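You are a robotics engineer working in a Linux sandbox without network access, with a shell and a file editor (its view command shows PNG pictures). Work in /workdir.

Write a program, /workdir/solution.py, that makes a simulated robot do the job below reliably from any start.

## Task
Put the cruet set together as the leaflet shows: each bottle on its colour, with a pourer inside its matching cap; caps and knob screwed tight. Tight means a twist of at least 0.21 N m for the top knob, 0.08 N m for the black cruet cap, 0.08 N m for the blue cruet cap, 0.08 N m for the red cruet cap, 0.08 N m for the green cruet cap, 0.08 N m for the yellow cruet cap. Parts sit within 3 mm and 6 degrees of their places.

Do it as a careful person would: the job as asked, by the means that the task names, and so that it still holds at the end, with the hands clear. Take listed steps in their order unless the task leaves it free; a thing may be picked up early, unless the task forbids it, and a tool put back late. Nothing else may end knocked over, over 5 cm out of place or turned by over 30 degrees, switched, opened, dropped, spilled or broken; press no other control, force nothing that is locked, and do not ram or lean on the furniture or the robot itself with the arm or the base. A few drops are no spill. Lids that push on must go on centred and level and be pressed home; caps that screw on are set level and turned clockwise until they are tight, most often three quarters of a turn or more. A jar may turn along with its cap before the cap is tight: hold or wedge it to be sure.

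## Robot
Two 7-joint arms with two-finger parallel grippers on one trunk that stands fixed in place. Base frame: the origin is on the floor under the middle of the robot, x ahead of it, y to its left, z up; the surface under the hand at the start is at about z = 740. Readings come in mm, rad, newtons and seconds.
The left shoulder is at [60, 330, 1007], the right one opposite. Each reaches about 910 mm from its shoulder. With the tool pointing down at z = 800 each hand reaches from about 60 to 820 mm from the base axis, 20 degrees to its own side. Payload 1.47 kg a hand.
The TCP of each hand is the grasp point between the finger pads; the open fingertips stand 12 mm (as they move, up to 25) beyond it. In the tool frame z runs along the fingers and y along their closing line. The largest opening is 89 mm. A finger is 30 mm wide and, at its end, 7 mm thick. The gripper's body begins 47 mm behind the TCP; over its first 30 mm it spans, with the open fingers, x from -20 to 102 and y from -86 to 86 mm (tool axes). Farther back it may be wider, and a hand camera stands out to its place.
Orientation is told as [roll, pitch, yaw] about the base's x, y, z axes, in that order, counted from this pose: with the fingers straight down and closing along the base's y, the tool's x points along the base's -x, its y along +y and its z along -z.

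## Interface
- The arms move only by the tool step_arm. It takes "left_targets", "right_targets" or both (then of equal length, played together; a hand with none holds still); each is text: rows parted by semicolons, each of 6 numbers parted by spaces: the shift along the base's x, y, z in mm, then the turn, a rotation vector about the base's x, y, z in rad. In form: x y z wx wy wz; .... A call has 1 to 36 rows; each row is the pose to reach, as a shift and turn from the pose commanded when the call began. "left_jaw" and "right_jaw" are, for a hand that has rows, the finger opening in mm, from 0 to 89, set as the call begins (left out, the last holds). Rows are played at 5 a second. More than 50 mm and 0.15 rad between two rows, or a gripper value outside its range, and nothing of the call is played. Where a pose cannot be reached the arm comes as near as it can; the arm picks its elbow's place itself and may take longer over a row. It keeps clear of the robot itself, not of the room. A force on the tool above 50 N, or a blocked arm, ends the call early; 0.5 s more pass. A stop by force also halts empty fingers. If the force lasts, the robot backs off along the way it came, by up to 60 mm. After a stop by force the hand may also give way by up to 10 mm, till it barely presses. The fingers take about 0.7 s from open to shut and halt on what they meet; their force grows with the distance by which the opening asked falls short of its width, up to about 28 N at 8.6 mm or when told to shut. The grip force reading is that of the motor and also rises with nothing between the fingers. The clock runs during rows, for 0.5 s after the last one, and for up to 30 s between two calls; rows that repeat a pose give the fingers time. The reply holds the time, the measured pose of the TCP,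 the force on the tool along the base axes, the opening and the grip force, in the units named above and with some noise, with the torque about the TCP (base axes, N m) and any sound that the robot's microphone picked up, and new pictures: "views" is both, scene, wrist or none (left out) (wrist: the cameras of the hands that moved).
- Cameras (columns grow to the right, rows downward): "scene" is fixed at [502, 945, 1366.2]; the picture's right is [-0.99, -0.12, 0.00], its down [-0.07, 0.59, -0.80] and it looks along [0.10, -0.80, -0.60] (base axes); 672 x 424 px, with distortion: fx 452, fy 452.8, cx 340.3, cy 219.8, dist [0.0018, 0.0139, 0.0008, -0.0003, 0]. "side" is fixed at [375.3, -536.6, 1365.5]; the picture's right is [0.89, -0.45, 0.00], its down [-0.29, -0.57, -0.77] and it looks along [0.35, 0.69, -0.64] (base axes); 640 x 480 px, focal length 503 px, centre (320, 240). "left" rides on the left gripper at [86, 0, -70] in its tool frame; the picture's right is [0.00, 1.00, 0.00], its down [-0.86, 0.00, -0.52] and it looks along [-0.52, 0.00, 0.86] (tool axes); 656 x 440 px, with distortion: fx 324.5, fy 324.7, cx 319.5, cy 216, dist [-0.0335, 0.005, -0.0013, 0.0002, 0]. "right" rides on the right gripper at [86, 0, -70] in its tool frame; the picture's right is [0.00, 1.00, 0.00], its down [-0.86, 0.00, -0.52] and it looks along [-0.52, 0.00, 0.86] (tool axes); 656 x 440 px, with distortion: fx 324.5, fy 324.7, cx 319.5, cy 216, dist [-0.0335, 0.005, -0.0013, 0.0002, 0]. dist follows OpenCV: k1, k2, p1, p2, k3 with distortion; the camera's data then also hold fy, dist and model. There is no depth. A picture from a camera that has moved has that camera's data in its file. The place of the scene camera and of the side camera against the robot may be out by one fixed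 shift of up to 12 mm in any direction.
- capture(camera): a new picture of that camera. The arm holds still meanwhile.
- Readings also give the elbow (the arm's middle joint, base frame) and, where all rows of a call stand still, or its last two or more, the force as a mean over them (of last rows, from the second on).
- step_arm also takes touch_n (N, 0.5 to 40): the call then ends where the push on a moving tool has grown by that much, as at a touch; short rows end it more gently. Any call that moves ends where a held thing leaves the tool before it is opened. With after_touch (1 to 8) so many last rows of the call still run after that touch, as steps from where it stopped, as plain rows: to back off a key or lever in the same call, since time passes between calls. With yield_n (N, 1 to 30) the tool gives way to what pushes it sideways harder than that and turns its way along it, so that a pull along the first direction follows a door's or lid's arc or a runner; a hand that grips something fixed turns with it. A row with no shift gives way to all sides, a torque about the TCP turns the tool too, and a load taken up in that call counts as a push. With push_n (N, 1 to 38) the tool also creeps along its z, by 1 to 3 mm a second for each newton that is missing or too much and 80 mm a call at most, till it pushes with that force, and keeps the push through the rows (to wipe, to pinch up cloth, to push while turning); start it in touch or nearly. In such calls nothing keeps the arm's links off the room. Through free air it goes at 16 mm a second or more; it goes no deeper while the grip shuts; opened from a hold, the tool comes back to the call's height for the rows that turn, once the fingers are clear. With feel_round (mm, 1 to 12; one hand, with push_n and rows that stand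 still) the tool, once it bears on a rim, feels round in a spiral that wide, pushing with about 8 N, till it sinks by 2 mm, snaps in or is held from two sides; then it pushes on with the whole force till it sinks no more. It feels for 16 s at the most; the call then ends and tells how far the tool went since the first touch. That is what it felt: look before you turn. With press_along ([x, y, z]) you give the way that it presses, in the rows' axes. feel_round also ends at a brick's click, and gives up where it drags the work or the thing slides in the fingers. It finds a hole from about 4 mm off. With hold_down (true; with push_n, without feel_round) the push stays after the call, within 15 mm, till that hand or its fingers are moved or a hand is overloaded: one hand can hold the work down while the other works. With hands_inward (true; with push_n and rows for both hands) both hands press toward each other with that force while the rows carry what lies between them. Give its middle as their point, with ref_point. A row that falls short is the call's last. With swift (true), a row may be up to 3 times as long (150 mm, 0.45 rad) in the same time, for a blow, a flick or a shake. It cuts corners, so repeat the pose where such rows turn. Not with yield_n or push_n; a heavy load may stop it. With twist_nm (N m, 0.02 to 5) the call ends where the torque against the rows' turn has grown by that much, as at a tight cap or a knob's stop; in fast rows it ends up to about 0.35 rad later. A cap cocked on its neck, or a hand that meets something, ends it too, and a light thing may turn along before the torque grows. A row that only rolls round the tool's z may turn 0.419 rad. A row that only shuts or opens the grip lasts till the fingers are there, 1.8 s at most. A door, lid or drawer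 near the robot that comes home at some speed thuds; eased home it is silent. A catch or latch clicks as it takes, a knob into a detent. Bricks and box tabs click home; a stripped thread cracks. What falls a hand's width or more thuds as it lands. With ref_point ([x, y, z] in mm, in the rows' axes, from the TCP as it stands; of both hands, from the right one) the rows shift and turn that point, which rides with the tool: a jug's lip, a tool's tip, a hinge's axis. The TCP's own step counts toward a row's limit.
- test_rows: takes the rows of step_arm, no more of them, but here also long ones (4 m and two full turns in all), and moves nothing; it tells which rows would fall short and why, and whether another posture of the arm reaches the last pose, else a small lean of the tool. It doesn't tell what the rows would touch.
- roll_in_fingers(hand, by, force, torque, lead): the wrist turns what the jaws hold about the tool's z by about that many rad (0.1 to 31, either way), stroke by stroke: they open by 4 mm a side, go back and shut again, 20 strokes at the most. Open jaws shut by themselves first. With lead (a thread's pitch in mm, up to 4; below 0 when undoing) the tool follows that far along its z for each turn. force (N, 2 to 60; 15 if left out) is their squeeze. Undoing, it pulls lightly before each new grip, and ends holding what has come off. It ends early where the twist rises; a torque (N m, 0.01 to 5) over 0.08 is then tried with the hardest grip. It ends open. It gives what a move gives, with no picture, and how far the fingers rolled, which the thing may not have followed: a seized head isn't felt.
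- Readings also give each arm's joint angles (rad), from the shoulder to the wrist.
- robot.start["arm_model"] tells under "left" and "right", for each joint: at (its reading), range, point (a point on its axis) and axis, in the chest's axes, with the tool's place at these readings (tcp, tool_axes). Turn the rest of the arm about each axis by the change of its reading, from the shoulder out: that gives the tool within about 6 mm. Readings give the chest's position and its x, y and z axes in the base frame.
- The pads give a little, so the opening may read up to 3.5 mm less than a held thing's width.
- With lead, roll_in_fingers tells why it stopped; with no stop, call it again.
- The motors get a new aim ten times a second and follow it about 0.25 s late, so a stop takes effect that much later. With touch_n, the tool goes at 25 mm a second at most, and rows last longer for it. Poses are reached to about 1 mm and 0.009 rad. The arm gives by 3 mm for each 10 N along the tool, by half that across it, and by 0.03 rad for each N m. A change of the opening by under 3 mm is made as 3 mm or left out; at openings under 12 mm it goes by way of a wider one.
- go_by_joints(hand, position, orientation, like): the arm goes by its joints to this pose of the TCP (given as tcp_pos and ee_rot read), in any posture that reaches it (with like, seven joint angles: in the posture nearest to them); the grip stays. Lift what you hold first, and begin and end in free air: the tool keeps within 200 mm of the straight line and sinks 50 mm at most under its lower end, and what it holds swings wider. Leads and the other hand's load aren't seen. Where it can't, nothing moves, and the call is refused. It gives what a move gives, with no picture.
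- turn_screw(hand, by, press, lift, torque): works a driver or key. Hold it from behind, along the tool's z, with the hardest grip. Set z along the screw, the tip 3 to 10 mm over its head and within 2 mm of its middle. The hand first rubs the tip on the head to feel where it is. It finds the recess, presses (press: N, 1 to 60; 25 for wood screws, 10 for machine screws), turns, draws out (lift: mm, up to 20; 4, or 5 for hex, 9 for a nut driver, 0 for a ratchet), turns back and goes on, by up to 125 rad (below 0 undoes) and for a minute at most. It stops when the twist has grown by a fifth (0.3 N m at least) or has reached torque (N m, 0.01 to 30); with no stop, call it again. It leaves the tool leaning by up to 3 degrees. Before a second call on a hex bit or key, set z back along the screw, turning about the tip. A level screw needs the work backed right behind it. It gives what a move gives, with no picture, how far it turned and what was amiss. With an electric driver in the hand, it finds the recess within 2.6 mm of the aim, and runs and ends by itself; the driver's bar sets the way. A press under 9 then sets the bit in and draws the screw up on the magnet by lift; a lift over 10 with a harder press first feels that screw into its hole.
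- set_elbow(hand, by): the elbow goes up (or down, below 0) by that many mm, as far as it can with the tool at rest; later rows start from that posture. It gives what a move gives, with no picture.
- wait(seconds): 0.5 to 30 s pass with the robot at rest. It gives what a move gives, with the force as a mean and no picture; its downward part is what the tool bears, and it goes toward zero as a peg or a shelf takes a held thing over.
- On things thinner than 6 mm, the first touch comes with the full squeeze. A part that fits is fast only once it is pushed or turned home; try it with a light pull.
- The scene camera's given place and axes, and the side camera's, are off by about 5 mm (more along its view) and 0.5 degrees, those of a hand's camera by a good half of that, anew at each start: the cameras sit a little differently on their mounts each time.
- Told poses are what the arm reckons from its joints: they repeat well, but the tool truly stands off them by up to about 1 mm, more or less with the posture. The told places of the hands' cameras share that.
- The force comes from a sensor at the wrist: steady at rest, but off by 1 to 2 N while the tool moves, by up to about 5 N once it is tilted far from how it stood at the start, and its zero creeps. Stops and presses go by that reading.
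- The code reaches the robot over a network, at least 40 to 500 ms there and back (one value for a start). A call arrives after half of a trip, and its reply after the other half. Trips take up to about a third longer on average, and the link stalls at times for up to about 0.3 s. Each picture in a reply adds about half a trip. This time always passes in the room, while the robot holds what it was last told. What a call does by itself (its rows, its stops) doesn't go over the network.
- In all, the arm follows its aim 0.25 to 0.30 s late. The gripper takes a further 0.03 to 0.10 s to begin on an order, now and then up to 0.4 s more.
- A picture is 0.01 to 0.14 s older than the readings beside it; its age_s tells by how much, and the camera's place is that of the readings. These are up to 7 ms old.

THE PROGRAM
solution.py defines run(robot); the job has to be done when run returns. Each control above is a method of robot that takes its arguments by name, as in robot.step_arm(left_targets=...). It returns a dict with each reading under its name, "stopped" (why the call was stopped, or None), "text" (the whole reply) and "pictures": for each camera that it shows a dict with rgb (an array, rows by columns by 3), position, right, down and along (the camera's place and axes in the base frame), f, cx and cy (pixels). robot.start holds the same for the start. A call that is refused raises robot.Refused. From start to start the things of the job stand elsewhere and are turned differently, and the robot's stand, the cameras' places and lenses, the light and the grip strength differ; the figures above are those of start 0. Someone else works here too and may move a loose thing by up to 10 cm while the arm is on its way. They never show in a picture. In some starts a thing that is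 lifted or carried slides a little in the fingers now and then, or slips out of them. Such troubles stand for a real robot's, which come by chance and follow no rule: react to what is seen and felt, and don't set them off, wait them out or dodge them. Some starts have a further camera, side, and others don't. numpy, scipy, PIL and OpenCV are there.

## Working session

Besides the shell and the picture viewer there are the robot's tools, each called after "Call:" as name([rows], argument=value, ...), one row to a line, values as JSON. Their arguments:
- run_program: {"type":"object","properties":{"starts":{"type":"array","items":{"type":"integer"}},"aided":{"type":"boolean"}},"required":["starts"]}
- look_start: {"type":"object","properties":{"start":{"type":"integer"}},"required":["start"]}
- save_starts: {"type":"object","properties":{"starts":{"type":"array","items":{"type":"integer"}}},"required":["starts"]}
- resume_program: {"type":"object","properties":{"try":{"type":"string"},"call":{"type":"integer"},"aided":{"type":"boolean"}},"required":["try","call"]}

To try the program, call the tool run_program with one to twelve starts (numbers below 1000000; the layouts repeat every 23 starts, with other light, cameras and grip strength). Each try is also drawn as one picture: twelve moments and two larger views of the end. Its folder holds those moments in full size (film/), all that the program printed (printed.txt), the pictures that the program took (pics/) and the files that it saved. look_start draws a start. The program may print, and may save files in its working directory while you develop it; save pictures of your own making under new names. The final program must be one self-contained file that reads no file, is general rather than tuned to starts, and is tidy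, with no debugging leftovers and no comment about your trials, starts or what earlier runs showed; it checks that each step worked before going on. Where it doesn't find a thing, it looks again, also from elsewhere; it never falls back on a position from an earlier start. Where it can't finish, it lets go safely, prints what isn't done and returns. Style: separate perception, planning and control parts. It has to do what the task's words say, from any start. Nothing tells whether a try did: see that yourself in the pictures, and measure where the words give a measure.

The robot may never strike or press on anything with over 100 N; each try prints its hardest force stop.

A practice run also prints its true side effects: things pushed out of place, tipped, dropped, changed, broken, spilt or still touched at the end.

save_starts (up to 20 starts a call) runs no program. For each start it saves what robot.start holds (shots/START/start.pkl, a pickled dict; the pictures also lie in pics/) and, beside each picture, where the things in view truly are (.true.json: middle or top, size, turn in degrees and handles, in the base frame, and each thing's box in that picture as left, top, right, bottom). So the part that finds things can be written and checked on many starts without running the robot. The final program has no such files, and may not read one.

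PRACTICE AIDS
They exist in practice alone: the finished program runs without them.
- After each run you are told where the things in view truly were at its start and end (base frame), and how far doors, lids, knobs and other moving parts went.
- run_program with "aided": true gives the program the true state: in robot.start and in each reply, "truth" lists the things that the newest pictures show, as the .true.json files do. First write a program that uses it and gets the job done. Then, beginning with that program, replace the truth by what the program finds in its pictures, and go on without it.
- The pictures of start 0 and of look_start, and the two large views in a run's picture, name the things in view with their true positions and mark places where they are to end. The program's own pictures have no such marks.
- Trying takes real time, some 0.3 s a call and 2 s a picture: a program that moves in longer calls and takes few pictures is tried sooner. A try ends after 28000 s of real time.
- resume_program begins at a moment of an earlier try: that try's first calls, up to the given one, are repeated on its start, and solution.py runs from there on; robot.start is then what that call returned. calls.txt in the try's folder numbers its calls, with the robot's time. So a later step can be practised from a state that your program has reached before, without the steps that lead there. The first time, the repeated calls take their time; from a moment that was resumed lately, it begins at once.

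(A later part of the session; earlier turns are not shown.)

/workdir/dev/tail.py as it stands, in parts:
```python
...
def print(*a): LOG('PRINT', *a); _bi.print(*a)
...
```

```bash
cd /workdir && md5sum solution.py && wc -l solution.py && python3 -m py_compile solution.py && ls && ls src dev
```

```text
738893bce259d772edc57df87b396198  solution.py
2348 solution.py
__pycache__
data
dev
pics
runs
shots
solution.py
src
start0
tmp
dev:
base.py
base2.py
c1.py
crops.py
e1.py
e10.py
e2.py
e3.py
e4.py
e5.py
e6.py
e7.py
e8.py
e9.py
ed.py
ends.py
faults.py
final.py
geo.py
lg.py
lib.py
mk.sh
mont.py
pk.py
pp.py
res.sh
sh.py
sm.py
t1.py
t10.py
t11.py
t12.py
t13.py
t14.py
t15.py
t16.py
t17.py
t18.py
t19.py
t2.py
t20.py
t21.py
t22.py
t23.py
t24.py
t25.py
t26.py
t27.py
t28.py
t3.py
t4.py
t5.py
t6.py
t7.py
t8.py
t9.py
tail.py
unused.py
x1.py
x2.py
x3.py
x4.py
x5.py
x6.py

src:
00_head.py
10_catalogue.py
20_views.py
25_mount.py
30_finding.py
35_close.py
40_planning.py
45_plan2.py
50_arm.py
55_skills.py
60_job.py
```

Call:
run_program(starts=[48790,85384])

```text
start 48790: the program ran to its end; ended at 2261 s after 1165 calls; force stops 0; side effects: none; picture: runs/043_start48790/film.png
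truly, at the start (base frame, mm): cruet stand middle [639.0, 200.0, 815.0], turned -101.0 degrees; short sleeve middle [500.0, 557.0, 768.0], turned -87.0 degrees; long sleeve middle [457.0, 587.0, 773.0], turned 140.0 degrees; ring guard middle [649.0, 537.0, 760.0], turned 1.0 degrees; black banded cruet middle [558.0, -204.0, 798.0], turned 120.0 degrees; pourer middle [648.0, -85.0, 763.0], turned -15.0 degrees; blue banded cruet middle [515.0, 30.0, 798.0], turned -90.0 degrees; pourer middle [613.0, -39.0, 763.0], turned -40.0 degrees; red banded cruet middle [676.0, 32.0, 798.0], turned -66.0 degrees; pourer middle [753.0, -18.0, 763.0], turned -117.0 degrees; green banded cruet middle [522.0, -74.0, 798.0], turned 174.0 degrees; pourer middle [570.0, -48.0, 763.0], turned 175.0 degrees; yellow banded cruet middle [615.0, 30.0, 798.0], turned -90.0 degrees; pourer middle [747.0, -81.0, 763.0], turned 107.0 degrees; top knob middle [510.0, 375.0, 763.0], turned 90.0 degrees; black cruet cap middle [584.0, -130.0, 766.0], turned 121.0 degrees
truly, at the end (base frame, mm): cruet stand middle [425.0, 204.0, 815.0], turned -67.0 degrees; short sleeve middle [424.0, 203.0, 774.0], turned -87.0 degrees; long sleeve middle [425.0, 204.0, 845.0], turned 148.0 degrees; ring guard middle [426.0, 198.0, 802.0], turned 5.0 degrees; black banded cruet middle [372.0, 181.0, 804.0], turned 135.0 degrees; pourer middle [454.0, 254.0, 855.0], turned 60.0 degrees; blue banded cruet middle [431.0, 146.0, 804.0], turned -17.0 degrees; pourer middle [480.0, 192.0, 855.0], turned -24.0 degrees; red banded cruet middle [481.0, 192.0, 804.0], turned -44.0 degrees; pourer middle [385.0, 248.0, 855.0], turned -89.0 degrees; green banded cruet middle [454.0, 255.0, 804.0], turned -118.0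 degrees; pourer middle [431.0, 146.0, 855.0], turned -115.0 degrees; yellow banded cruet middle [385.0, 248.0, 804.0], turned -85.0 degrees; pourer middle [372.0, 181.0, 855.0], turned 128.0 degrees; top knob middle [425.0, 204.0, 891.0], turned 79.0 degrees; black cruet cap middle [372.0, 181.0, 857.0], turned 151.0 degrees
Setback on trying to fit the short sleeve: the short sleeve slipped
The cruet set is assembled.

start 85384: the program ran to its end; ended at 2455 s after 1231 calls; force stops 0; side effects: none; picture: runs/043_start85384/film.png
truly, at the start (base frame, mm): cruet stand middle [585.0, 100.0, 815.0], turned -90.0 degrees; short sleeve middle [502.0, 482.0, 749.0], turned -173.0 degrees; long sleeve middle [475.0, 478.0, 773.0], turned -176.0 degrees; ring guard middle [648.0, 307.0, 760.0], turned 92.0 degrees; black banded cruet middle [665.0, -145.0, 798.0], turned -90.0 degrees; pourer middle [633.0, -231.0, 763.0], turned 58.0 degrees; blue banded cruet middle [515.0, -70.0, 798.0], turned -90.0 degrees; pourer middle [531.0, -245.0, 763.0], turned -100.0 degrees; red banded cruet middle [733.0, 34.0, 760.0], turned -5.0 degrees; pourer middle [557.0, -288.0, 763.0], turned 143.0 degrees; green banded cruet middle [591.0, -161.0, 798.0], turned -120.0 degrees; pourer middle [634.0, -297.0, 763.0], turned 6.0 degrees; yellow banded cruet middle [615.0, -70.0, 798.0], turned -90.0 degrees; pourer middle [716.0, -192.0, 763.0], turned 104.0 degrees; top knob middle [510.0, 275.0, 763.0], turned 90.0 degrees; black cruet cap middle [481.0, -133.0, 766.0], turned 77.0 degrees
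truly, at the end (base frame, mm): cruet stand middle [403.0, 98.0, 815.0], turned -67.0 degrees; short sleeve middle [403.0, 98.0, 774.0], turned -99.0 degrees; long sleeve middle [403.0, 98.0, 845.0], turned 150.0 degrees; ring guard middle [409.0, 97.0, 802.0], turned 78.0 degrees; black banded cruet middle [350.0, 76.0, 804.0], turned -34.0 degrees; pourer middle [433.0, 148.0, 855.0], turned 136.0 degrees; blue banded cruet middle [409.0, 41.0, 804.0], turned -113.0 degrees; red banded cruet middle [461.0, 85.0, 804.0], turned -88.0 degrees; green banded cruet middle [433.0, 148.0, 804.0], turned -42.0 degrees; yellow banded cruet middle [366.0, 141.0, 804.0], turned -68.0 degrees; pourer middle [366.0, 141.0, 855.0], turned 107.0 degrees; top knob middle [403.0, 98.0, 891.0], turned 87.0 degrees; black cruet cap middle [350.0, 76.0, 857.0], turned 107.0 degrees; blue cruet cap middle [409.0, 41.0, 857.0], turned 14.0 degrees; red cruet cap middle [461.0, 85.0, 857.0], turned -147.0 degrees; green cruet cap middle [433.0, 148.0, 857.0], turned -33.0 degrees
The cruet set is assembled.
```

View /workdir/runs/043_start48790/film.png

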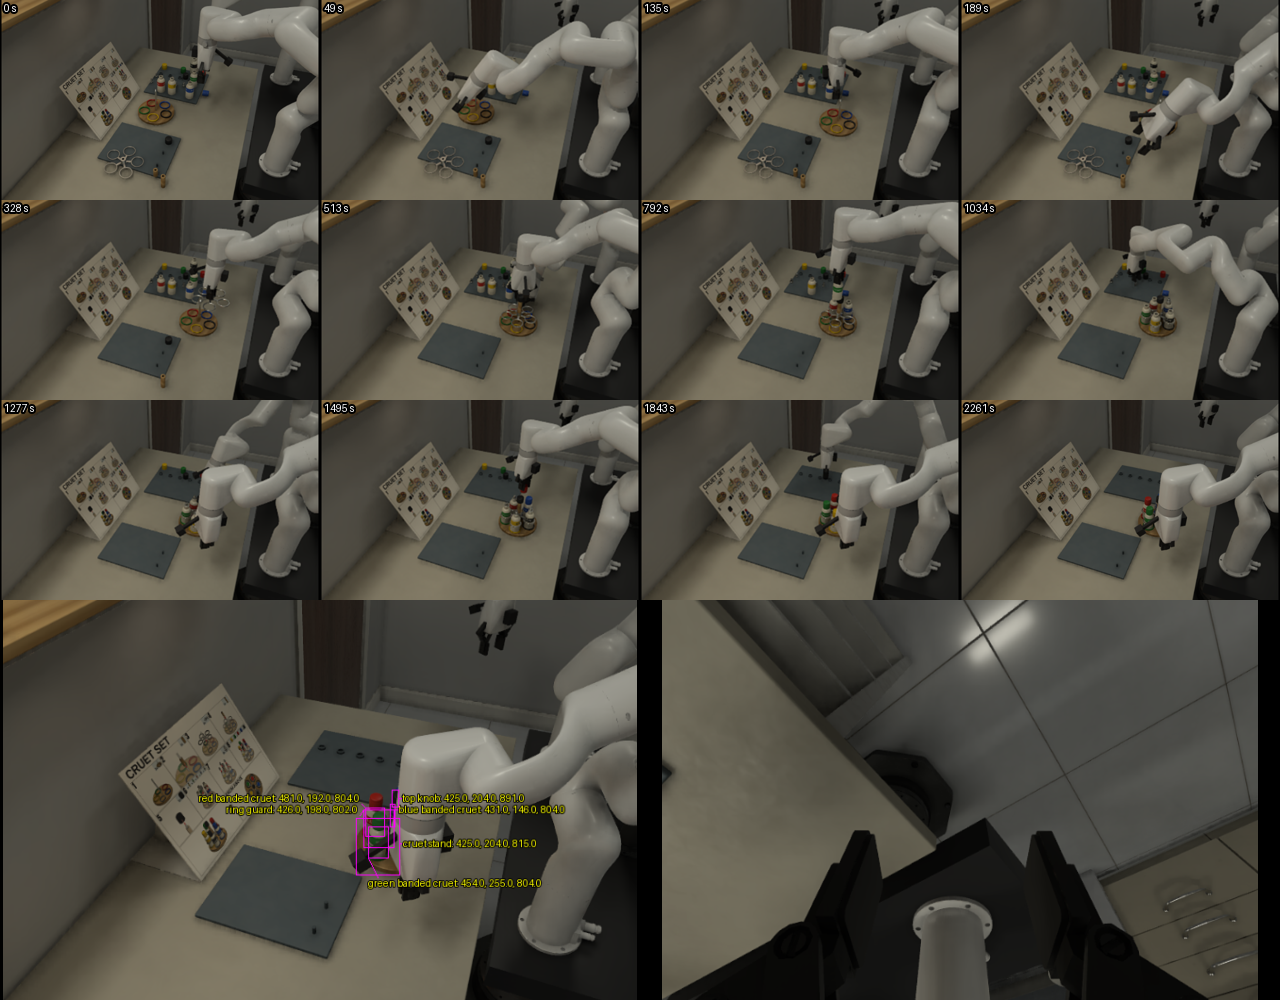

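```bash
cd /workdir && python3 -c "
for s in [200003,210008,333333,412345,505051,618034,707107,777781,866025,941176]: print(s, s%23)"; ls runs | tail -20; df -h /workdir | tail -1
```

```text
200003 18
210008 18
333333 17
412345 1
505051 17
618034 1
707107 18
777781 13
866025 6
941176 16
038_start48790
038_start57119
038_start654321
038_start66540
038_start73961
038_start85384
038_start90004
039_start10
039_start14
039_start18
039_start21
039_start48790
039_start85384
040_start51
040_start55
041_start55
042_start66540
042_start85384
043_start48790
043_start85384
/dev/vda        252G  6.9G   75G   9% /
```

Call:
run_program(starts=[207000,283937,345003,414028,483168,554562,628670,713037,817785,929314])

```text
start 207000: the program ran to its end; ended at 2436 s after 1038 calls; force stops 0; side effects: none; picture: runs/044_start207000/film.png
truly, at the start (base frame, mm): cruet stand middle [645.0, 214.0, 815.0], turned 3.0 degrees; short sleeve middle [483.0, 530.0, 768.0], turned -117.0 degrees; long sleeve middle [553.0, 571.0, 773.0], turned -62.0 degrees; ring guard middle [678.0, 412.0, 760.0], turned -87.0 degrees; black banded cruet middle [690.0, -69.0, 798.0], turned -43.0 degrees; pourer middle [456.0, -80.0, 753.0], turned -46.0 degrees; blue banded cruet middle [509.0, 32.0, 798.0], turned -87.0 degrees; pourer middle [748.0, -162.0, 763.0], turned -131.0 degrees; red banded cruet middle [683.0, 34.0, 798.0], turned 61.0 degrees; pourer middle [601.0, -48.0, 763.0], turned -7.0 degrees; green banded cruet middle [560.0, -164.0, 798.0], turned -109.0 degrees; pourer middle [797.0, -61.0, 750.0], turned 154.0 degrees; yellow banded cruet middle [606.0, 63.0, 798.0], turned -41.0 degrees; pourer middle [762.0, -102.0, 763.0], turned -141.0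 degrees; top knob middle [510.0, 375.0, 763.0], turned 90.0 degrees; black cruet cap middle [441.0, -179.0, 755.0], turned -83.0 degrees
truly, at the end (base frame, mm): cruet stand middle [409.0, 207.0, 815.0], turned 1.0 degrees; short sleeve middle [409.0, 207.0, 774.0], turned -156.0 degrees; long sleeve middle [408.0, 207.0, 845.0], turned -40.0 degrees; ring guard middle [405.0, 212.0, 802.0], turned -144.0 degrees; black banded cruet middle [409.0, 149.0, 804.0], turned -61.0 degrees; pourer middle [464.0, 190.0, 855.0], turned -19.0 degrees; blue banded cruet middle [465.0, 190.0, 804.0], turned -77.0 degrees; pourer middle [354.0, 187.0, 855.0], turned -77.0 degrees; red banded cruet middle [442.0, 254.0, 804.0], turned 133.0 degrees; pourer middle [442.0, 254.0, 855.0], turned 39.0 degrees; green banded cruet middle [374.0, 252.0, 804.0], turned -56.0 degrees; pourer middle [414.0, 105.0, 750.0], turned 115.0 degrees; yellow banded cruet middle [354.0, 188.0, 804.0], turned -32.0 degrees; pourer middle [374.0, 252.0, 855.0], turned -85.0 degrees; top knob middle [409.0, 207.0, 891.0], turned 53.0 degrees; black cruet cap middle [441.0, -179.0, 755.0], turned -83.0 degrees
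Setback on trying to fit the pourer: the pourer slipped
Setback on trying to fit the pourer: the right hand shut to 0 mm instead of 26 mm
Setback on trying to fit the pourer: the right hand shut to 2 mm instead of 26 mm
Setback on trying to fit the pourer: the right hand shut to 2 mm instead of 26 mm
Setback on trying to fit the pourer: the right hand shut to 15 mm instead of 26 mm
Setback on trying to fit the pourer: the right hand shut to 15 mm instead of 26 mm
Not done: fit the pourer; fit the blue cap; fit the red cap; fit the green cap; fit the yellow cap; fit the black cap; tighten the black cap; tighten the blue cap; tighten the red cap; tighten the green cap; tighten the yellow cap.

start 283937: the program ran to its end; ended at 2468 s after 1160 calls; force stops 0; side effects: none; picture: runs/044_start283937/film.png
truly, at the start (base frame, mm): cruet stand middle [593.0, 252.0, 815.0], turned -93.0 degrees; short sleeve middle [455.0, 640.0, 758.0], turned -13.0 degrees; long sleeve middle [534.0, 625.0, 773.0], turned 49.0 degrees; ring guard middle [667.0, 568.0, 760.0], turned 180.0 degrees; black banded cruet middle [665.0, 5.0, 798.0], turned -90.0 degrees; pourer middle [805.0, -2.0, 750.0], turned -69.0 degrees; blue banded cruet middle [542.0, 76.0, 798.0], turned 77.0 degrees; pourer middle [434.0, -30.0, 750.0], turned 146.0 degrees; red banded cruet middle [739.0, 191.0, 788.0], turned -148.0 degrees; pourer middle [636.0, -48.0, 763.0], turned -34.0 degrees; green banded cruet middle [565.0, 5.0, 798.0], turned -90.0 degrees; pourer middle [722.0, -19.0, 763.0], turned -59.0 degrees; yellow banded cruet middle [624.0, 108.0, 798.0], turned -58.0 degrees; pourer middle [710.0, -67.0, 763.0], turned 92.0 degrees; top knob middle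 [510.0, 425.0, 763.0], turned 90.0 degrees; black cruet cap middle [441.0, -134.0, 755.0], turned 96.0 degrees
truly, at the end (base frame, mm): cruet stand middle [412.0, 241.0, 815.0], turned -67.0 degrees; short sleeve middle [412.0, 241.0, 774.0], turned -29.0 degrees; long sleeve middle [412.0, 241.0, 845.0], turned -27.0 degrees; ring guard middle [414.0, 246.0, 802.0], turned 149.0 degrees; black banded cruet middle [359.0, 219.0, 804.0], turned -91.0 degrees; pourer middle [358.0, 220.0, 855.0], turned 173.0 degrees; blue banded cruet middle [417.0, 182.0, 804.0], turned 49.0 degrees; pourer middle [374.0, 287.0, 855.0], turned 140.0 degrees; red banded cruet middle [469.0, 227.0, 804.0], turned -118.0 degrees; pourer middle [416.0, 182.0, 855.0], turned -61.0 degrees; green banded cruet middle [443.0, 291.0, 804.0], turned -53.0 degrees; pourer middle [469.0, 227.0, 855.0], turned 32.0 degrees; yellow banded cruet middle [374.0, 286.0, 804.0], turned -76.0 degrees; pourer middle [443.0, 291.0, 855.0], turned 124.0 degrees; top knob middle [412.0, 241.0, 891.0], turned 76.0 degrees; black cruet cap middle [359.0, 219.0, 857.0], turned 136.0 degrees
The cruet set is assembled.

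start 345003: the program ran to its end; ended at 2362 s after 1200 calls; force stops 0; side effects: none; picture: runs/044_start345003/film.png
truly, at the start (base frame, mm): cruet stand middle [591.0, 204.0, 815.0], turned -91.0 degrees; short sleeve middle [563.0, 588.0, 749.0], turned -1.0 degrees; long sleeve middle [529.0, 570.0, 773.0], turned 149.0 degrees; ring guard middle [667.0, 409.0, 760.0], turned -6.0 degrees; black banded cruet middle [713.0, -63.0, 798.0], turned -23.0 degrees; pourer middle [696.0, -8.0, 763.0], turned -139.0 degrees; blue banded cruet middle [515.0, 30.0, 798.0], turned -90.0 degrees; pourer middle [517.0, -53.0, 763.0], turned 90.0 degrees; red banded cruet middle [726.0, 95.0, 788.0], turned -91.0 degrees; pourer middle [609.0, -196.0, 763.0], turned -4.0 degrees; green banded cruet middle [568.0, -55.0, 798.0], turned 108.0 degrees; pourer middle [675.0, -120.0, 763.0], turned -90.0 degrees; yellow banded cruet middle [649.0, 66.0, 798.0], turned -1.0 degrees; pourer middle [623.0, -73.0, 763.0], turned 85.0 degrees; top knob middle [533.0, 372.0, 763.0], turned -172.0 degrees; black cruet cap middle [555.0, -183.0, 766.0], turned 90.0 degrees
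truly, at the end (base frame, mm): cruet stand middle [400.0, 208.0, 815.0], turned -67.0 degrees; short sleeve middle [400.0, 209.0, 774.0], turned 109.0 degrees; long sleeve middle [401.0, 208.0, 845.0], turned 56.0 degrees; ring guard middle [400.0, 203.0, 802.0], turned 5.0 degrees; black banded cruet middle [348.0, 186.0, 804.0], turned 46.0 degrees; pourer middle [430.0, 259.0, 855.0], turned -103.0 degrees; blue banded cruet middle [405.0, 151.0, 804.0], turned -155.0 degrees; pourer middle [405.0, 151.0, 855.0], turned 34.0 degrees; red banded cruet middle [457.0, 195.0, 804.0], turned -88.0 degrees; pourer middle [362.0, 253.0, 855.0], turned 22.0 degrees; green banded cruet middle [431.0, 259.0, 804.0], turned 151.0 degrees; pourer middle [348.0, 186.0, 855.0], turned -26.0 degrees; yellow banded cruet middle [362.0, 253.0, 804.0], turned -28.0 degrees; pourer middle [457.0, 195.0, 855.0], turned 95.0 degrees; top knob middle [400.0, 208.0, 891.0], turned 177.0 degrees; black cruet cap middle [348.0, 186.0, 857.0], turned 167.0 degrees
Setback on trying to fit the blue cap: the right hand shut to 0 mm instead of 31 mm
The cruet set is assembled.

start 414028: the program ran to its end; ended at 2318 s after 1132 calls; force stops 0; side effects: none; picture: runs/044_start414028/film.png
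truly, at the start (base frame, mm): cruet stand middle [608.0, 261.0, 815.0], turned -5.0 degrees; short sleeve middle [505.0, 508.0, 768.0], turned -41.0 degrees; long sleeve middle [569.0, 635.0, 773.0], turned -96.0 degrees; ring guard middle [634.0, 493.0, 760.0], turned 90.0 degrees; black banded cruet middle [665.0, 5.0, 798.0], turned -90.0 degrees; pourer middle [617.0, 19.0, 763.0], turned -128.0 degrees; blue banded cruet middle [553.0, 99.0, 798.0], turned -156.0 degrees; pourer middle [487.0, 31.0, 763.0], turned 155.0 degrees; red banded cruet middle [701.0, 101.0, 798.0], turned -54.0 degrees; pourer middle [723.0, 30.0, 763.0], turned -27.0 degrees; green banded cruet middle [565.0, 5.0, 798.0], turned -90.0 degrees; pourer middle [573.0, -76.0, 763.0], turned -26.0 degrees; yellow banded cruet middle [629.0, 105.0, 798.0], turned 174.0 degrees; pourer middle [761.0, 36.0, 763.0], turned -2.0 degrees; top knob middle [510.0, 425.0, 763.0], turned 90.0 degrees; black cruet cap middle [519.0, -100.0, 766.0], turned -172.0 degrees
truly, at the end (base frame, mm): cruet stand middle [400.0, 252.0, 815.0], turned 5.0 degrees; short sleeve middle [400.0, 252.0, 774.0], turned -88.0 degrees; long sleeve middle [399.0, 252.0, 845.0], turned -145.0 degrees; ring guard middle [405.0, 250.0, 802.0], turned 77.0 degrees; black banded cruet middle [405.0, 192.0, 804.0], turned -119.0 degrees; blue banded cruet middle [457.0, 238.0, 804.0], turned 166.0 degrees; pourer middle [457.0, 238.0, 855.0], turned 136.0 degrees; red banded cruet middle [430.0, 303.0, 804.0], turned 0.0 degrees; pourer middle [346.0, 229.0, 855.0], turned -16.0 degrees; green banded cruet middle [362.0, 296.0, 804.0], turned -92.0 degrees; pourer middle [362.0, 296.0, 855.0], turned -16.0 degrees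; yellow banded cruet middle [346.0, 229.0, 804.0], turned 167.0 degrees; top knob middle [400.0, 252.0, 891.0], turned 54.0 degrees; black cruet cap middle [405.0, 192.0, 857.0], turned -175.0 degrees; blue cruet cap middle [457.0, 238.0, 857.0], turned -134.0 degrees; red cruet cap middle [430.0, 303.0, 857.0], turned -53.0 degrees
Setback on trying to fit the red cap: the left hand shut to 0 mm instead of 31 mm
The cruet set is assembled.

start 483168: the program ran to its end; ended at 2286 s after 1118 calls; force stops 0; side effects: none; picture: runs/044_start483168/film.png
truly, at the start (base frame, mm): cruet stand middle [639.0, 200.0, 815.0], turned -101.0 degrees; short sleeve middle [500.0, 557.0, 768.0], turned -87.0 degrees; long sleeve middle [457.0, 587.0, 773.0], turned 140.0 degrees; ring guard middle [649.0, 537.0, 760.0], turned 1.0 degrees; black banded cruet middle [558.0, -204.0, 798.0], turned 120.0 degrees; pourer middle [648.0, -85.0, 763.0], turned -15.0 degrees; blue banded cruet middle [515.0, 30.0, 798.0], turned -90.0 degrees; pourer middle [613.0, -39.0, 763.0], turned -40.0 degrees; red banded cruet middle [676.0, 32.0, 798.0], turned -66.0 degrees; pourer middle [753.0, -18.0, 763.0], turned -117.0 degrees; green banded cruet middle [522.0, -74.0, 798.0], turned 174.0 degrees; pourer middle [570.0, -48.0, 763.0], turned 175.0 degrees; yellow banded cruet middle [615.0, 30.0, 798.0], turned -90.0 degrees; pourer middle [747.0, -81.0, 763.0], turned 107.0 degrees; top knob middle [510.0, 375.0, 763.0], turned 90.0 degrees; black cruet cap middle [584.0, -130.0, 766.0], turned 121.0 degrees
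truly, at the end (base frame, mm): cruet stand middle [424.0, 200.0, 815.0], turned -67.0 degrees; short sleeve middle [424.0, 200.0, 774.0], turned -79.0 degrees; long sleeve middle [424.0, 200.0, 845.0], turned -178.0 degrees; ring guard middle [424.0, 195.0, 802.0], turned 5.0 degrees; black banded cruet middle [372.0, 178.0, 804.0], turned -162.0 degrees; pourer middle [454.0, 251.0, 855.0], turned 49.0 degrees; blue banded cruet middle [429.0, 143.0, 804.0], turned -14.0 degrees; pourer middle [482.0, 187.0, 855.0], turned -7.0 degrees; red banded cruet middle [482.0, 188.0, 804.0], turned -29.0 degrees; pourer middle [385.0, 244.0, 855.0], turned -100.0 degrees; green banded cruet middle [454.0, 251.0, 804.0], turned -118.0 degrees; pourer middle [429.0, 143.0, 855.0], turned -123.0 degrees; yellow banded cruet middle [385.0, 244.0, 804.0], turned -97.0 degrees; pourer middle [372.0, 177.0, 855.0], turned -173.0 degrees; top knob middle [424.0, 200.0, 891.0], turned 81.0 degrees; black cruet cap middle [372.0, 178.0, 857.0], turned -150.0 degrees
The cruet set is assembled.

start 554562: the program ran to its end; ended at 3622 s after 1609 calls; force stops 0; side effects: none; picture: runs/044_start554562/film.png
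truly, at the start (base frame, mm): cruet stand middle [635.0, 200.0, 815.0], turned -90.0 degrees; short sleeve middle [632.0, 472.0, 768.0], turned -58.0 degrees; long sleeve middle [661.0, 575.0, 773.0], turned 168.0 degrees; ring guard middle [745.0, 444.0, 760.0], turned 93.0 degrees; black banded cruet middle [715.0, -45.0, 798.0], turned -90.0 degrees; pourer middle [552.0, -75.0, 763.0], turned -23.0 degrees; blue banded cruet middle [565.0, 30.0, 798.0], turned -90.0 degrees; pourer middle [579.0, -19.0, 763.0], turned -60.0 degrees; red banded cruet middle [778.0, 137.0, 760.0], turned -178.0 degrees; pourer middle [525.0, -33.0, 763.0], turned 24.0 degrees; green banded cruet middle [803.0, -45.0, 798.0], turned -24.0 degrees; pourer middle [626.0, -117.0, 763.0], turned -89.0 degrees; yellow banded cruet middle [658.0, 57.0, 798.0], turned -133.0 degrees; pourer middle [634.0, -79.0, 763.0], turned 7.0 degrees; top knob middle [600.0, 362.0, 763.0], turned -157.0 degrees; black cruet cap middle [658.0, -25.0, 766.0], turned 128.0 degrees
truly, at the end (base frame, mm): cruet stand middle [427.0, 201.0, 815.0], turned -67.0 degrees; short sleeve middle [426.0, 201.0, 774.0], turned -106.0 degrees; long sleeve middle [427.0, 201.0, 845.0], turned 113.0 degrees; ring guard middle [433.0, 200.0, 802.0], turned 76.0 degrees; black banded cruet middle [375.0, 179.0, 804.0], turned -43.0 degrees; pourer middle [375.0, 179.0, 855.0], turned 42.0 degrees; blue banded cruet middle [432.0, 143.0, 804.0], turned -115.0 degrees; pourer middle [484.0, 188.0, 855.0], turned -46.0 degrees; red banded cruet middle [484.0, 188.0, 804.0], turned -60.0 degrees; pourer middle [432.0, 143.0, 855.0], turned 19.0 degrees; green banded cruet middle [457.0, 250.0, 804.0], turned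 65.0 degrees; pourer middle [388.0, 246.0, 855.0], turned -84.0 degrees; yellow banded cruet middle [388.0, 246.0, 804.0], turned -173.0 degrees; pourer middle [456.0, 251.0, 855.0], turned 119.0 degrees; top knob middle [427.0, 201.0, 891.0], turned -163.0 degrees; black cruet cap middle [375.0, 179.0, 857.0], turned 180.0 degrees
Setback on trying to fit the short sleeve: the short sleeve slipped
Setback on trying to fit the short sleeve: the short sleeve slipped
Setback on trying to fit the short sleeve: the right hand shut to 0 mm instead of 18 mm
Setback on trying to fit the guard: the guard slipped
Setback on trying to fit the pourer: the pourer slipped
Setback on trying to fit the pourer: the pourer slipped
The cruet set is assembled.

start 628670: the program ran to its end; ended at 2627 s after 1204 calls; force stops 0; side effects: none; picture: runs/044_start628670/film.png
truly, at the start (base frame, mm): cruet stand middle [707.0, 108.0, 815.0], turned 170.0 degrees; short sleeve middle [675.0, 455.0, 768.0], turned 112.0 degrees; long sleeve middle [576.0, 440.0, 783.0], turned 74.0 degrees; ring guard middle [699.0, 345.0, 760.0], turned -90.0 degrees; black banded cruet middle [715.0, -145.0, 798.0], turned -90.0 degrees; pourer middle [811.0, -237.0, 763.0], turned 19.0 degrees; blue banded cruet middle [601.0, -63.0, 798.0], turned -145.0 degrees; pourer middle [704.0, -237.0, 763.0], turned 149.0 degrees; red banded cruet middle [753.0, -53.0, 798.0], turned 89.0 degrees; pourer middle [665.0, -220.0, 763.0], turned -90.0 degrees; green banded cruet middle [530.0, -287.0, 798.0], turned -21.0 degrees; pourer middle [658.0, -152.0, 763.0], turned 39.0 degrees; yellow banded cruet middle [665.0, -70.0, 798.0], turned -90.0 degrees; pourer middle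 [538.0, -175.0, 763.0], turned -144.0 degrees; top knob middle [560.0, 275.0, 763.0], turned 90.0 degrees; black cruet cap middle [754.0, -231.0, 766.0], turned 83.0 degrees
truly, at the end (base frame, mm): cruet stand middle [428.0, 101.0, 815.0], turned -139.0 degrees; short sleeve middle [428.0, 101.0, 774.0], turned 137.0 degrees; long sleeve middle [428.0, 101.0, 845.0], turned 98.0 degrees; ring guard middle [423.0, 99.0, 802.0], turned -67.0 degrees; black banded cruet middle [391.0, 145.0, 804.0], turned -73.0 degrees; pourer middle [391.0, 145.0, 855.0], turned 45.0 degrees; blue banded cruet middle [375.0, 77.0, 804.0], turned -123.0 degrees; pourer middle [458.0, 152.0, 855.0], turned -106.0 degrees; red banded cruet middle [434.0, 42.0, 804.0], turned 165.0 degrees; pourer middle [486.0, 88.0, 855.0], turned -16.0 degrees; green banded cruet middle [486.0, 88.0, 804.0], turned 75.0 degrees; pourer middle [434.0, 43.0, 855.0], turned 114.0 degrees; yellow banded cruet middle [458.0, 151.0, 804.0], turned -17.0 degrees; top knob middle [428.0, 101.0, 891.0], turned 121.0 degrees; black cruet cap middle [391.0, 145.0, 857.0], turned 142.0 degrees; blue cruet cap middle [375.0, 77.0, 857.0], turned -57.0 degrees
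Setback on trying to make ready for the short sleeve: the stand is not where it was
The cruet set is assembled.

start 713037: the program ran to its end; ended at 2166 s after 1131 calls; force stops 0; side effects: none; picture: runs/044_start713037/film.png
truly, at the start (base frame, mm): cruet stand middle [514.0, 312.0, 815.0], turned 96.0 degrees; short sleeve middle [557.0, 486.0, 768.0], turned 88.0 degrees; long sleeve middle [426.0, 584.0, 749.0], turned -89.0 degrees; ring guard middle [622.0, 638.0, 760.0], turned 90.0 degrees; black banded cruet middle [687.0, 47.0, 798.0], turned 105.0 degrees; pourer middle [623.0, 90.0, 763.0], turned 136.0 degrees; blue banded cruet middle [515.0, 130.0, 798.0], turned -90.0 degrees; pourer middle [798.0, 37.0, 750.0], turned 106.0 degrees; red banded cruet middle [747.0, 348.0, 788.0], turned -121.0 degrees; pourer middle [499.0, -46.0, 763.0], turned 41.0 degrees; green banded cruet middle [559.0, 20.0, 798.0], turned 28.0 degrees; pourer middle [517.0, 77.0, 763.0], turned 121.0 degrees; yellow banded cruet middle [622.0, 161.0, 798.0], turned 135.0 degrees; pourer middle [573.0, 92.0, 763.0], turned -5.0 degrees; top knob middle [655.0, 464.0, 763.0], turned 175.0 degrees; black cruet cap middle [784.0, -107.0, 755.0], turned 90.0 degrees
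truly, at the end (base frame, mm): cruet stand middle [426.0, 324.0, 815.0], turned 149.0 degrees; short sleeve middle [426.0, 324.0, 774.0], turned 125.0 degrees; long sleeve middle [426.0, 324.0, 845.0], turned 101.0 degrees; ring guard middle [431.0, 323.0, 802.0], turned 78.0 degrees; black banded cruet middle [456.0, 374.0, 804.0], turned -162.0 degrees; pourer middle [483.0, 311.0, 855.0], turned 143.0 degrees; blue banded cruet middle [388.0, 368.0, 804.0], turned 5.0 degrees; pourer middle [456.0, 374.0, 855.0], turned 60.0 degrees; red banded cruet middle [373.0, 302.0, 804.0], turned -66.0 degrees; green banded cruet middle [432.0, 268.0, 804.0], turned 122.0 degrees; yellow banded cruet middle [483.0, 311.0, 804.0], turned 131.0 degrees; pourer middle [373.0, 302.0, 855.0], turned 69.0 degrees; top knob middle [426.0, 324.0, 891.0], turned -167.0 degrees; black cruet cap middle [456.0, 374.0, 857.0], turned -115.0 degrees; blue cruet cap middle [388.0, 368.0, 857.0], turned -171.0 degrees; red cruet cap middle [373.0, 302.0, 857.0], turned -65.0 degrees
The cruet set is assembled.

start 817785: the program ran to its end; ended at 2352 s after 1131 calls; force stops 0; side effects: none; picture: runs/044_start817785/film.png
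truly, at the start (base frame, mm): cruet stand middle [535.0, 206.0, 815.0], turned -178.0 degrees; short sleeve middle [539.0, 402.0, 768.0], turned -178.0 degrees; long sleeve middle [524.0, 569.0, 773.0], turned -11.0 degrees; ring guard middle [700.0, 480.0, 760.0], turned 42.0 degrees; black banded cruet middle [801.0, -35.0, 798.0], turned 60.0 degrees; pourer middle [519.0, -16.0, 763.0], turned 92.0 degrees; blue banded cruet middle [565.0, 30.0, 798.0], turned -90.0 degrees; pourer middle [603.0, -199.0, 763.0], turned -82.0 degrees; red banded cruet middle [756.0, 161.0, 788.0], turned -91.0 degrees; pourer middle [505.0, -116.0, 753.0], turned 161.0 degrees; green banded cruet middle [641.0, -72.0, 798.0], turned 87.0 degrees; pourer middle [567.0, -16.0, 763.0], turned 95.0 degrees; yellow banded cruet middle [680.0, 47.0, 798.0], turned 134.0 degrees; pourer middle [811.0, -142.0, 763.0], turned 80.0 degrees; top knob middle [704.0, 306.0, 753.0], turned 38.0 degrees; black cruet cap middle [541.0, -63.0, 766.0], turned 6.0 degrees
truly, at the end (base frame, mm): cruet stand middle [427.0, 198.0, 815.0], turned -139.0 degrees; short sleeve middle [427.0, 197.0, 774.0], turned -148.0 degrees; long sleeve middle [427.0, 197.0, 845.0], turned -78.0 degrees; ring guard middle [433.0, 196.0, 802.0], turned 78.0 degrees; black banded cruet middle [389.0, 241.0, 804.0], turned 87.0 degrees; pourer middle [374.0, 175.0, 855.0], turned 128.0 degrees; blue banded cruet middle [375.0, 175.0, 804.0], turned -64.0 degrees; pourer middle [457.0, 249.0, 855.0], turned 3.0 degrees; red banded cruet middle [433.0, 140.0, 804.0], turned -96.0 degrees; pourer middle [485.0, 185.0, 855.0], turned 166.0 degrees; green banded cruet middle [485.0, 185.0, 804.0], turned 130.0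 degrees; pourer middle [433.0, 140.0, 855.0], turned 99.0 degrees; yellow banded cruet middle [457.0, 249.0, 804.0], turned -154.0 degrees; pourer middle [389.0, 240.0, 855.0], turned 128.0 degrees; top knob middle [427.0, 198.0, 891.0], turned 146.0 degrees; black cruet cap middle [389.0, 241.0, 857.0], turned 52.0 degrees
The cruet set is assembled.

start 929314: the program ran to its end; ended at 2775 s after 1341 calls; force stops 0; side effects: none; picture: runs/044_start929314/film.png
truly, at the start (base frame, mm): cruet stand middle [607.0, 109.0, 815.0], turned 96.0 degrees; short sleeve middle [492.0, 395.0, 768.0], turned 76.0 degrees; long sleeve middle [524.0, 502.0, 749.0], turned 1.0 degrees; ring guard middle [674.0, 439.0, 760.0], turned -71.0 degrees; black banded cruet middle [665.0, -145.0, 798.0], turned -90.0 degrees; pourer middle [449.0, -266.0, 750.0], turned 147.0 degrees; blue banded cruet middle [515.0, -70.0, 798.0], turned -90.0 degrees; pourer middle [550.0, -185.0, 763.0], turned 20.0 degrees; red banded cruet middle [687.0, -62.0, 798.0], turned -168.0 degrees; pourer middle [688.0, -193.0, 763.0], turned 44.0 degrees; green banded cruet middle [601.0, -131.0, 798.0], turned -100.0 degrees; pourer middle [739.0, -238.0, 763.0], turned 80.0 degrees; yellow banded cruet middle [615.0, -70.0, 798.0], turned -90.0 degrees; pourer middle [632.0, -261.0, 763.0], turned -32.0 degrees; top knob middle [555.0, 262.0, 763.0], turned 169.0 degrees; black cruet cap middle [523.0, -287.0, 766.0], turned 96.0 degrees
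truly, at the end (base frame, mm): cruet stand middle [413.0, 124.0, 815.0], turned 149.0 degrees; short sleeve middle [413.0, 124.0, 774.0], turned 80.0 degrees; long sleeve middle [413.0, 124.0, 845.0], turned 163.0 degrees; ring guard middle [407.0, 121.0, 802.0], turned -67.0 degrees; black banded cruet middle [443.0, 175.0, 804.0], turned -22.0 degrees; pourer middle [443.0, 175.0, 855.0], turned -179.0 degrees; blue banded cruet middle [374.0, 168.0, 804.0], turned -100.0 degrees; pourer middle [374.0, 168.0, 855.0], turned 41.0 degrees; red banded cruet middle [360.0, 102.0, 804.0], turned -83.0 degrees; green banded cruet middle [418.0, 67.0, 804.0], turned 27.0 degrees; yellow banded cruet middle [471.0, 111.0, 804.0], turned -56.0 degrees; top knob middle [413.0, 124.0, 891.0], turned -167.0 degrees; black cruet cap middle [443.0, 175.0, 857.0], turned -162.0 degrees; blue cruet cap middle [374.0, 168.0, 857.0], turned -152.0 degrees; red cruet cap middle [360.0, 102.0, 857.0], turned 102.0 degrees; green cruet cap middle [418.0, 67.0, 857.0], turned -123.0 degrees
Setback on trying to fit the short sleeve: the short sleeve slipped
The cruet set is assembled.
```

```bash
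cd /workdir && ls runs/044_start207000 && ls runs/044_start207000/pics | wc -l && ls runs/044_start207000/pics | tail -80 | grep png | tr '\n' ' '; wc -l src/*
```

```text
calls.txt
film
film.png
pics
printed.txt
solution.py
454
882_right.png 884_right.png 886_right.png 889_right.png 891_right.png 893_right.png 896_left.png 898_left.png 901_left.png 903_left.png 905_left.png 907_left.png 910_left.png 912_left.png 914_left.png 916_left.png 924_left.png 932_left.png 938_right.png 941_right.png 945_right.png 954_right.png 956_right.png 958_right.png 960_right.png 962_right.png 964_right.png 967_right.png 969_right.png 971_right.png 974_left.png 976_left.png 978_left.png 980_left.png 982_left.png 984_left.png 987_left.png 989_left.png 991_left.png 994_left.png    131 src/00_head.py
   267 src/10_catalogue.py
   264 src/20_views.py
    71 src/25_mount.py
   266 src/30_finding.py
    78 src/35_close.py
   337 src/40_planning.py
    93 src/45_plan2.py
   145 src/50_arm.py
   176 src/55_skills.py
   539 src/60_job.py
  2367 total
```

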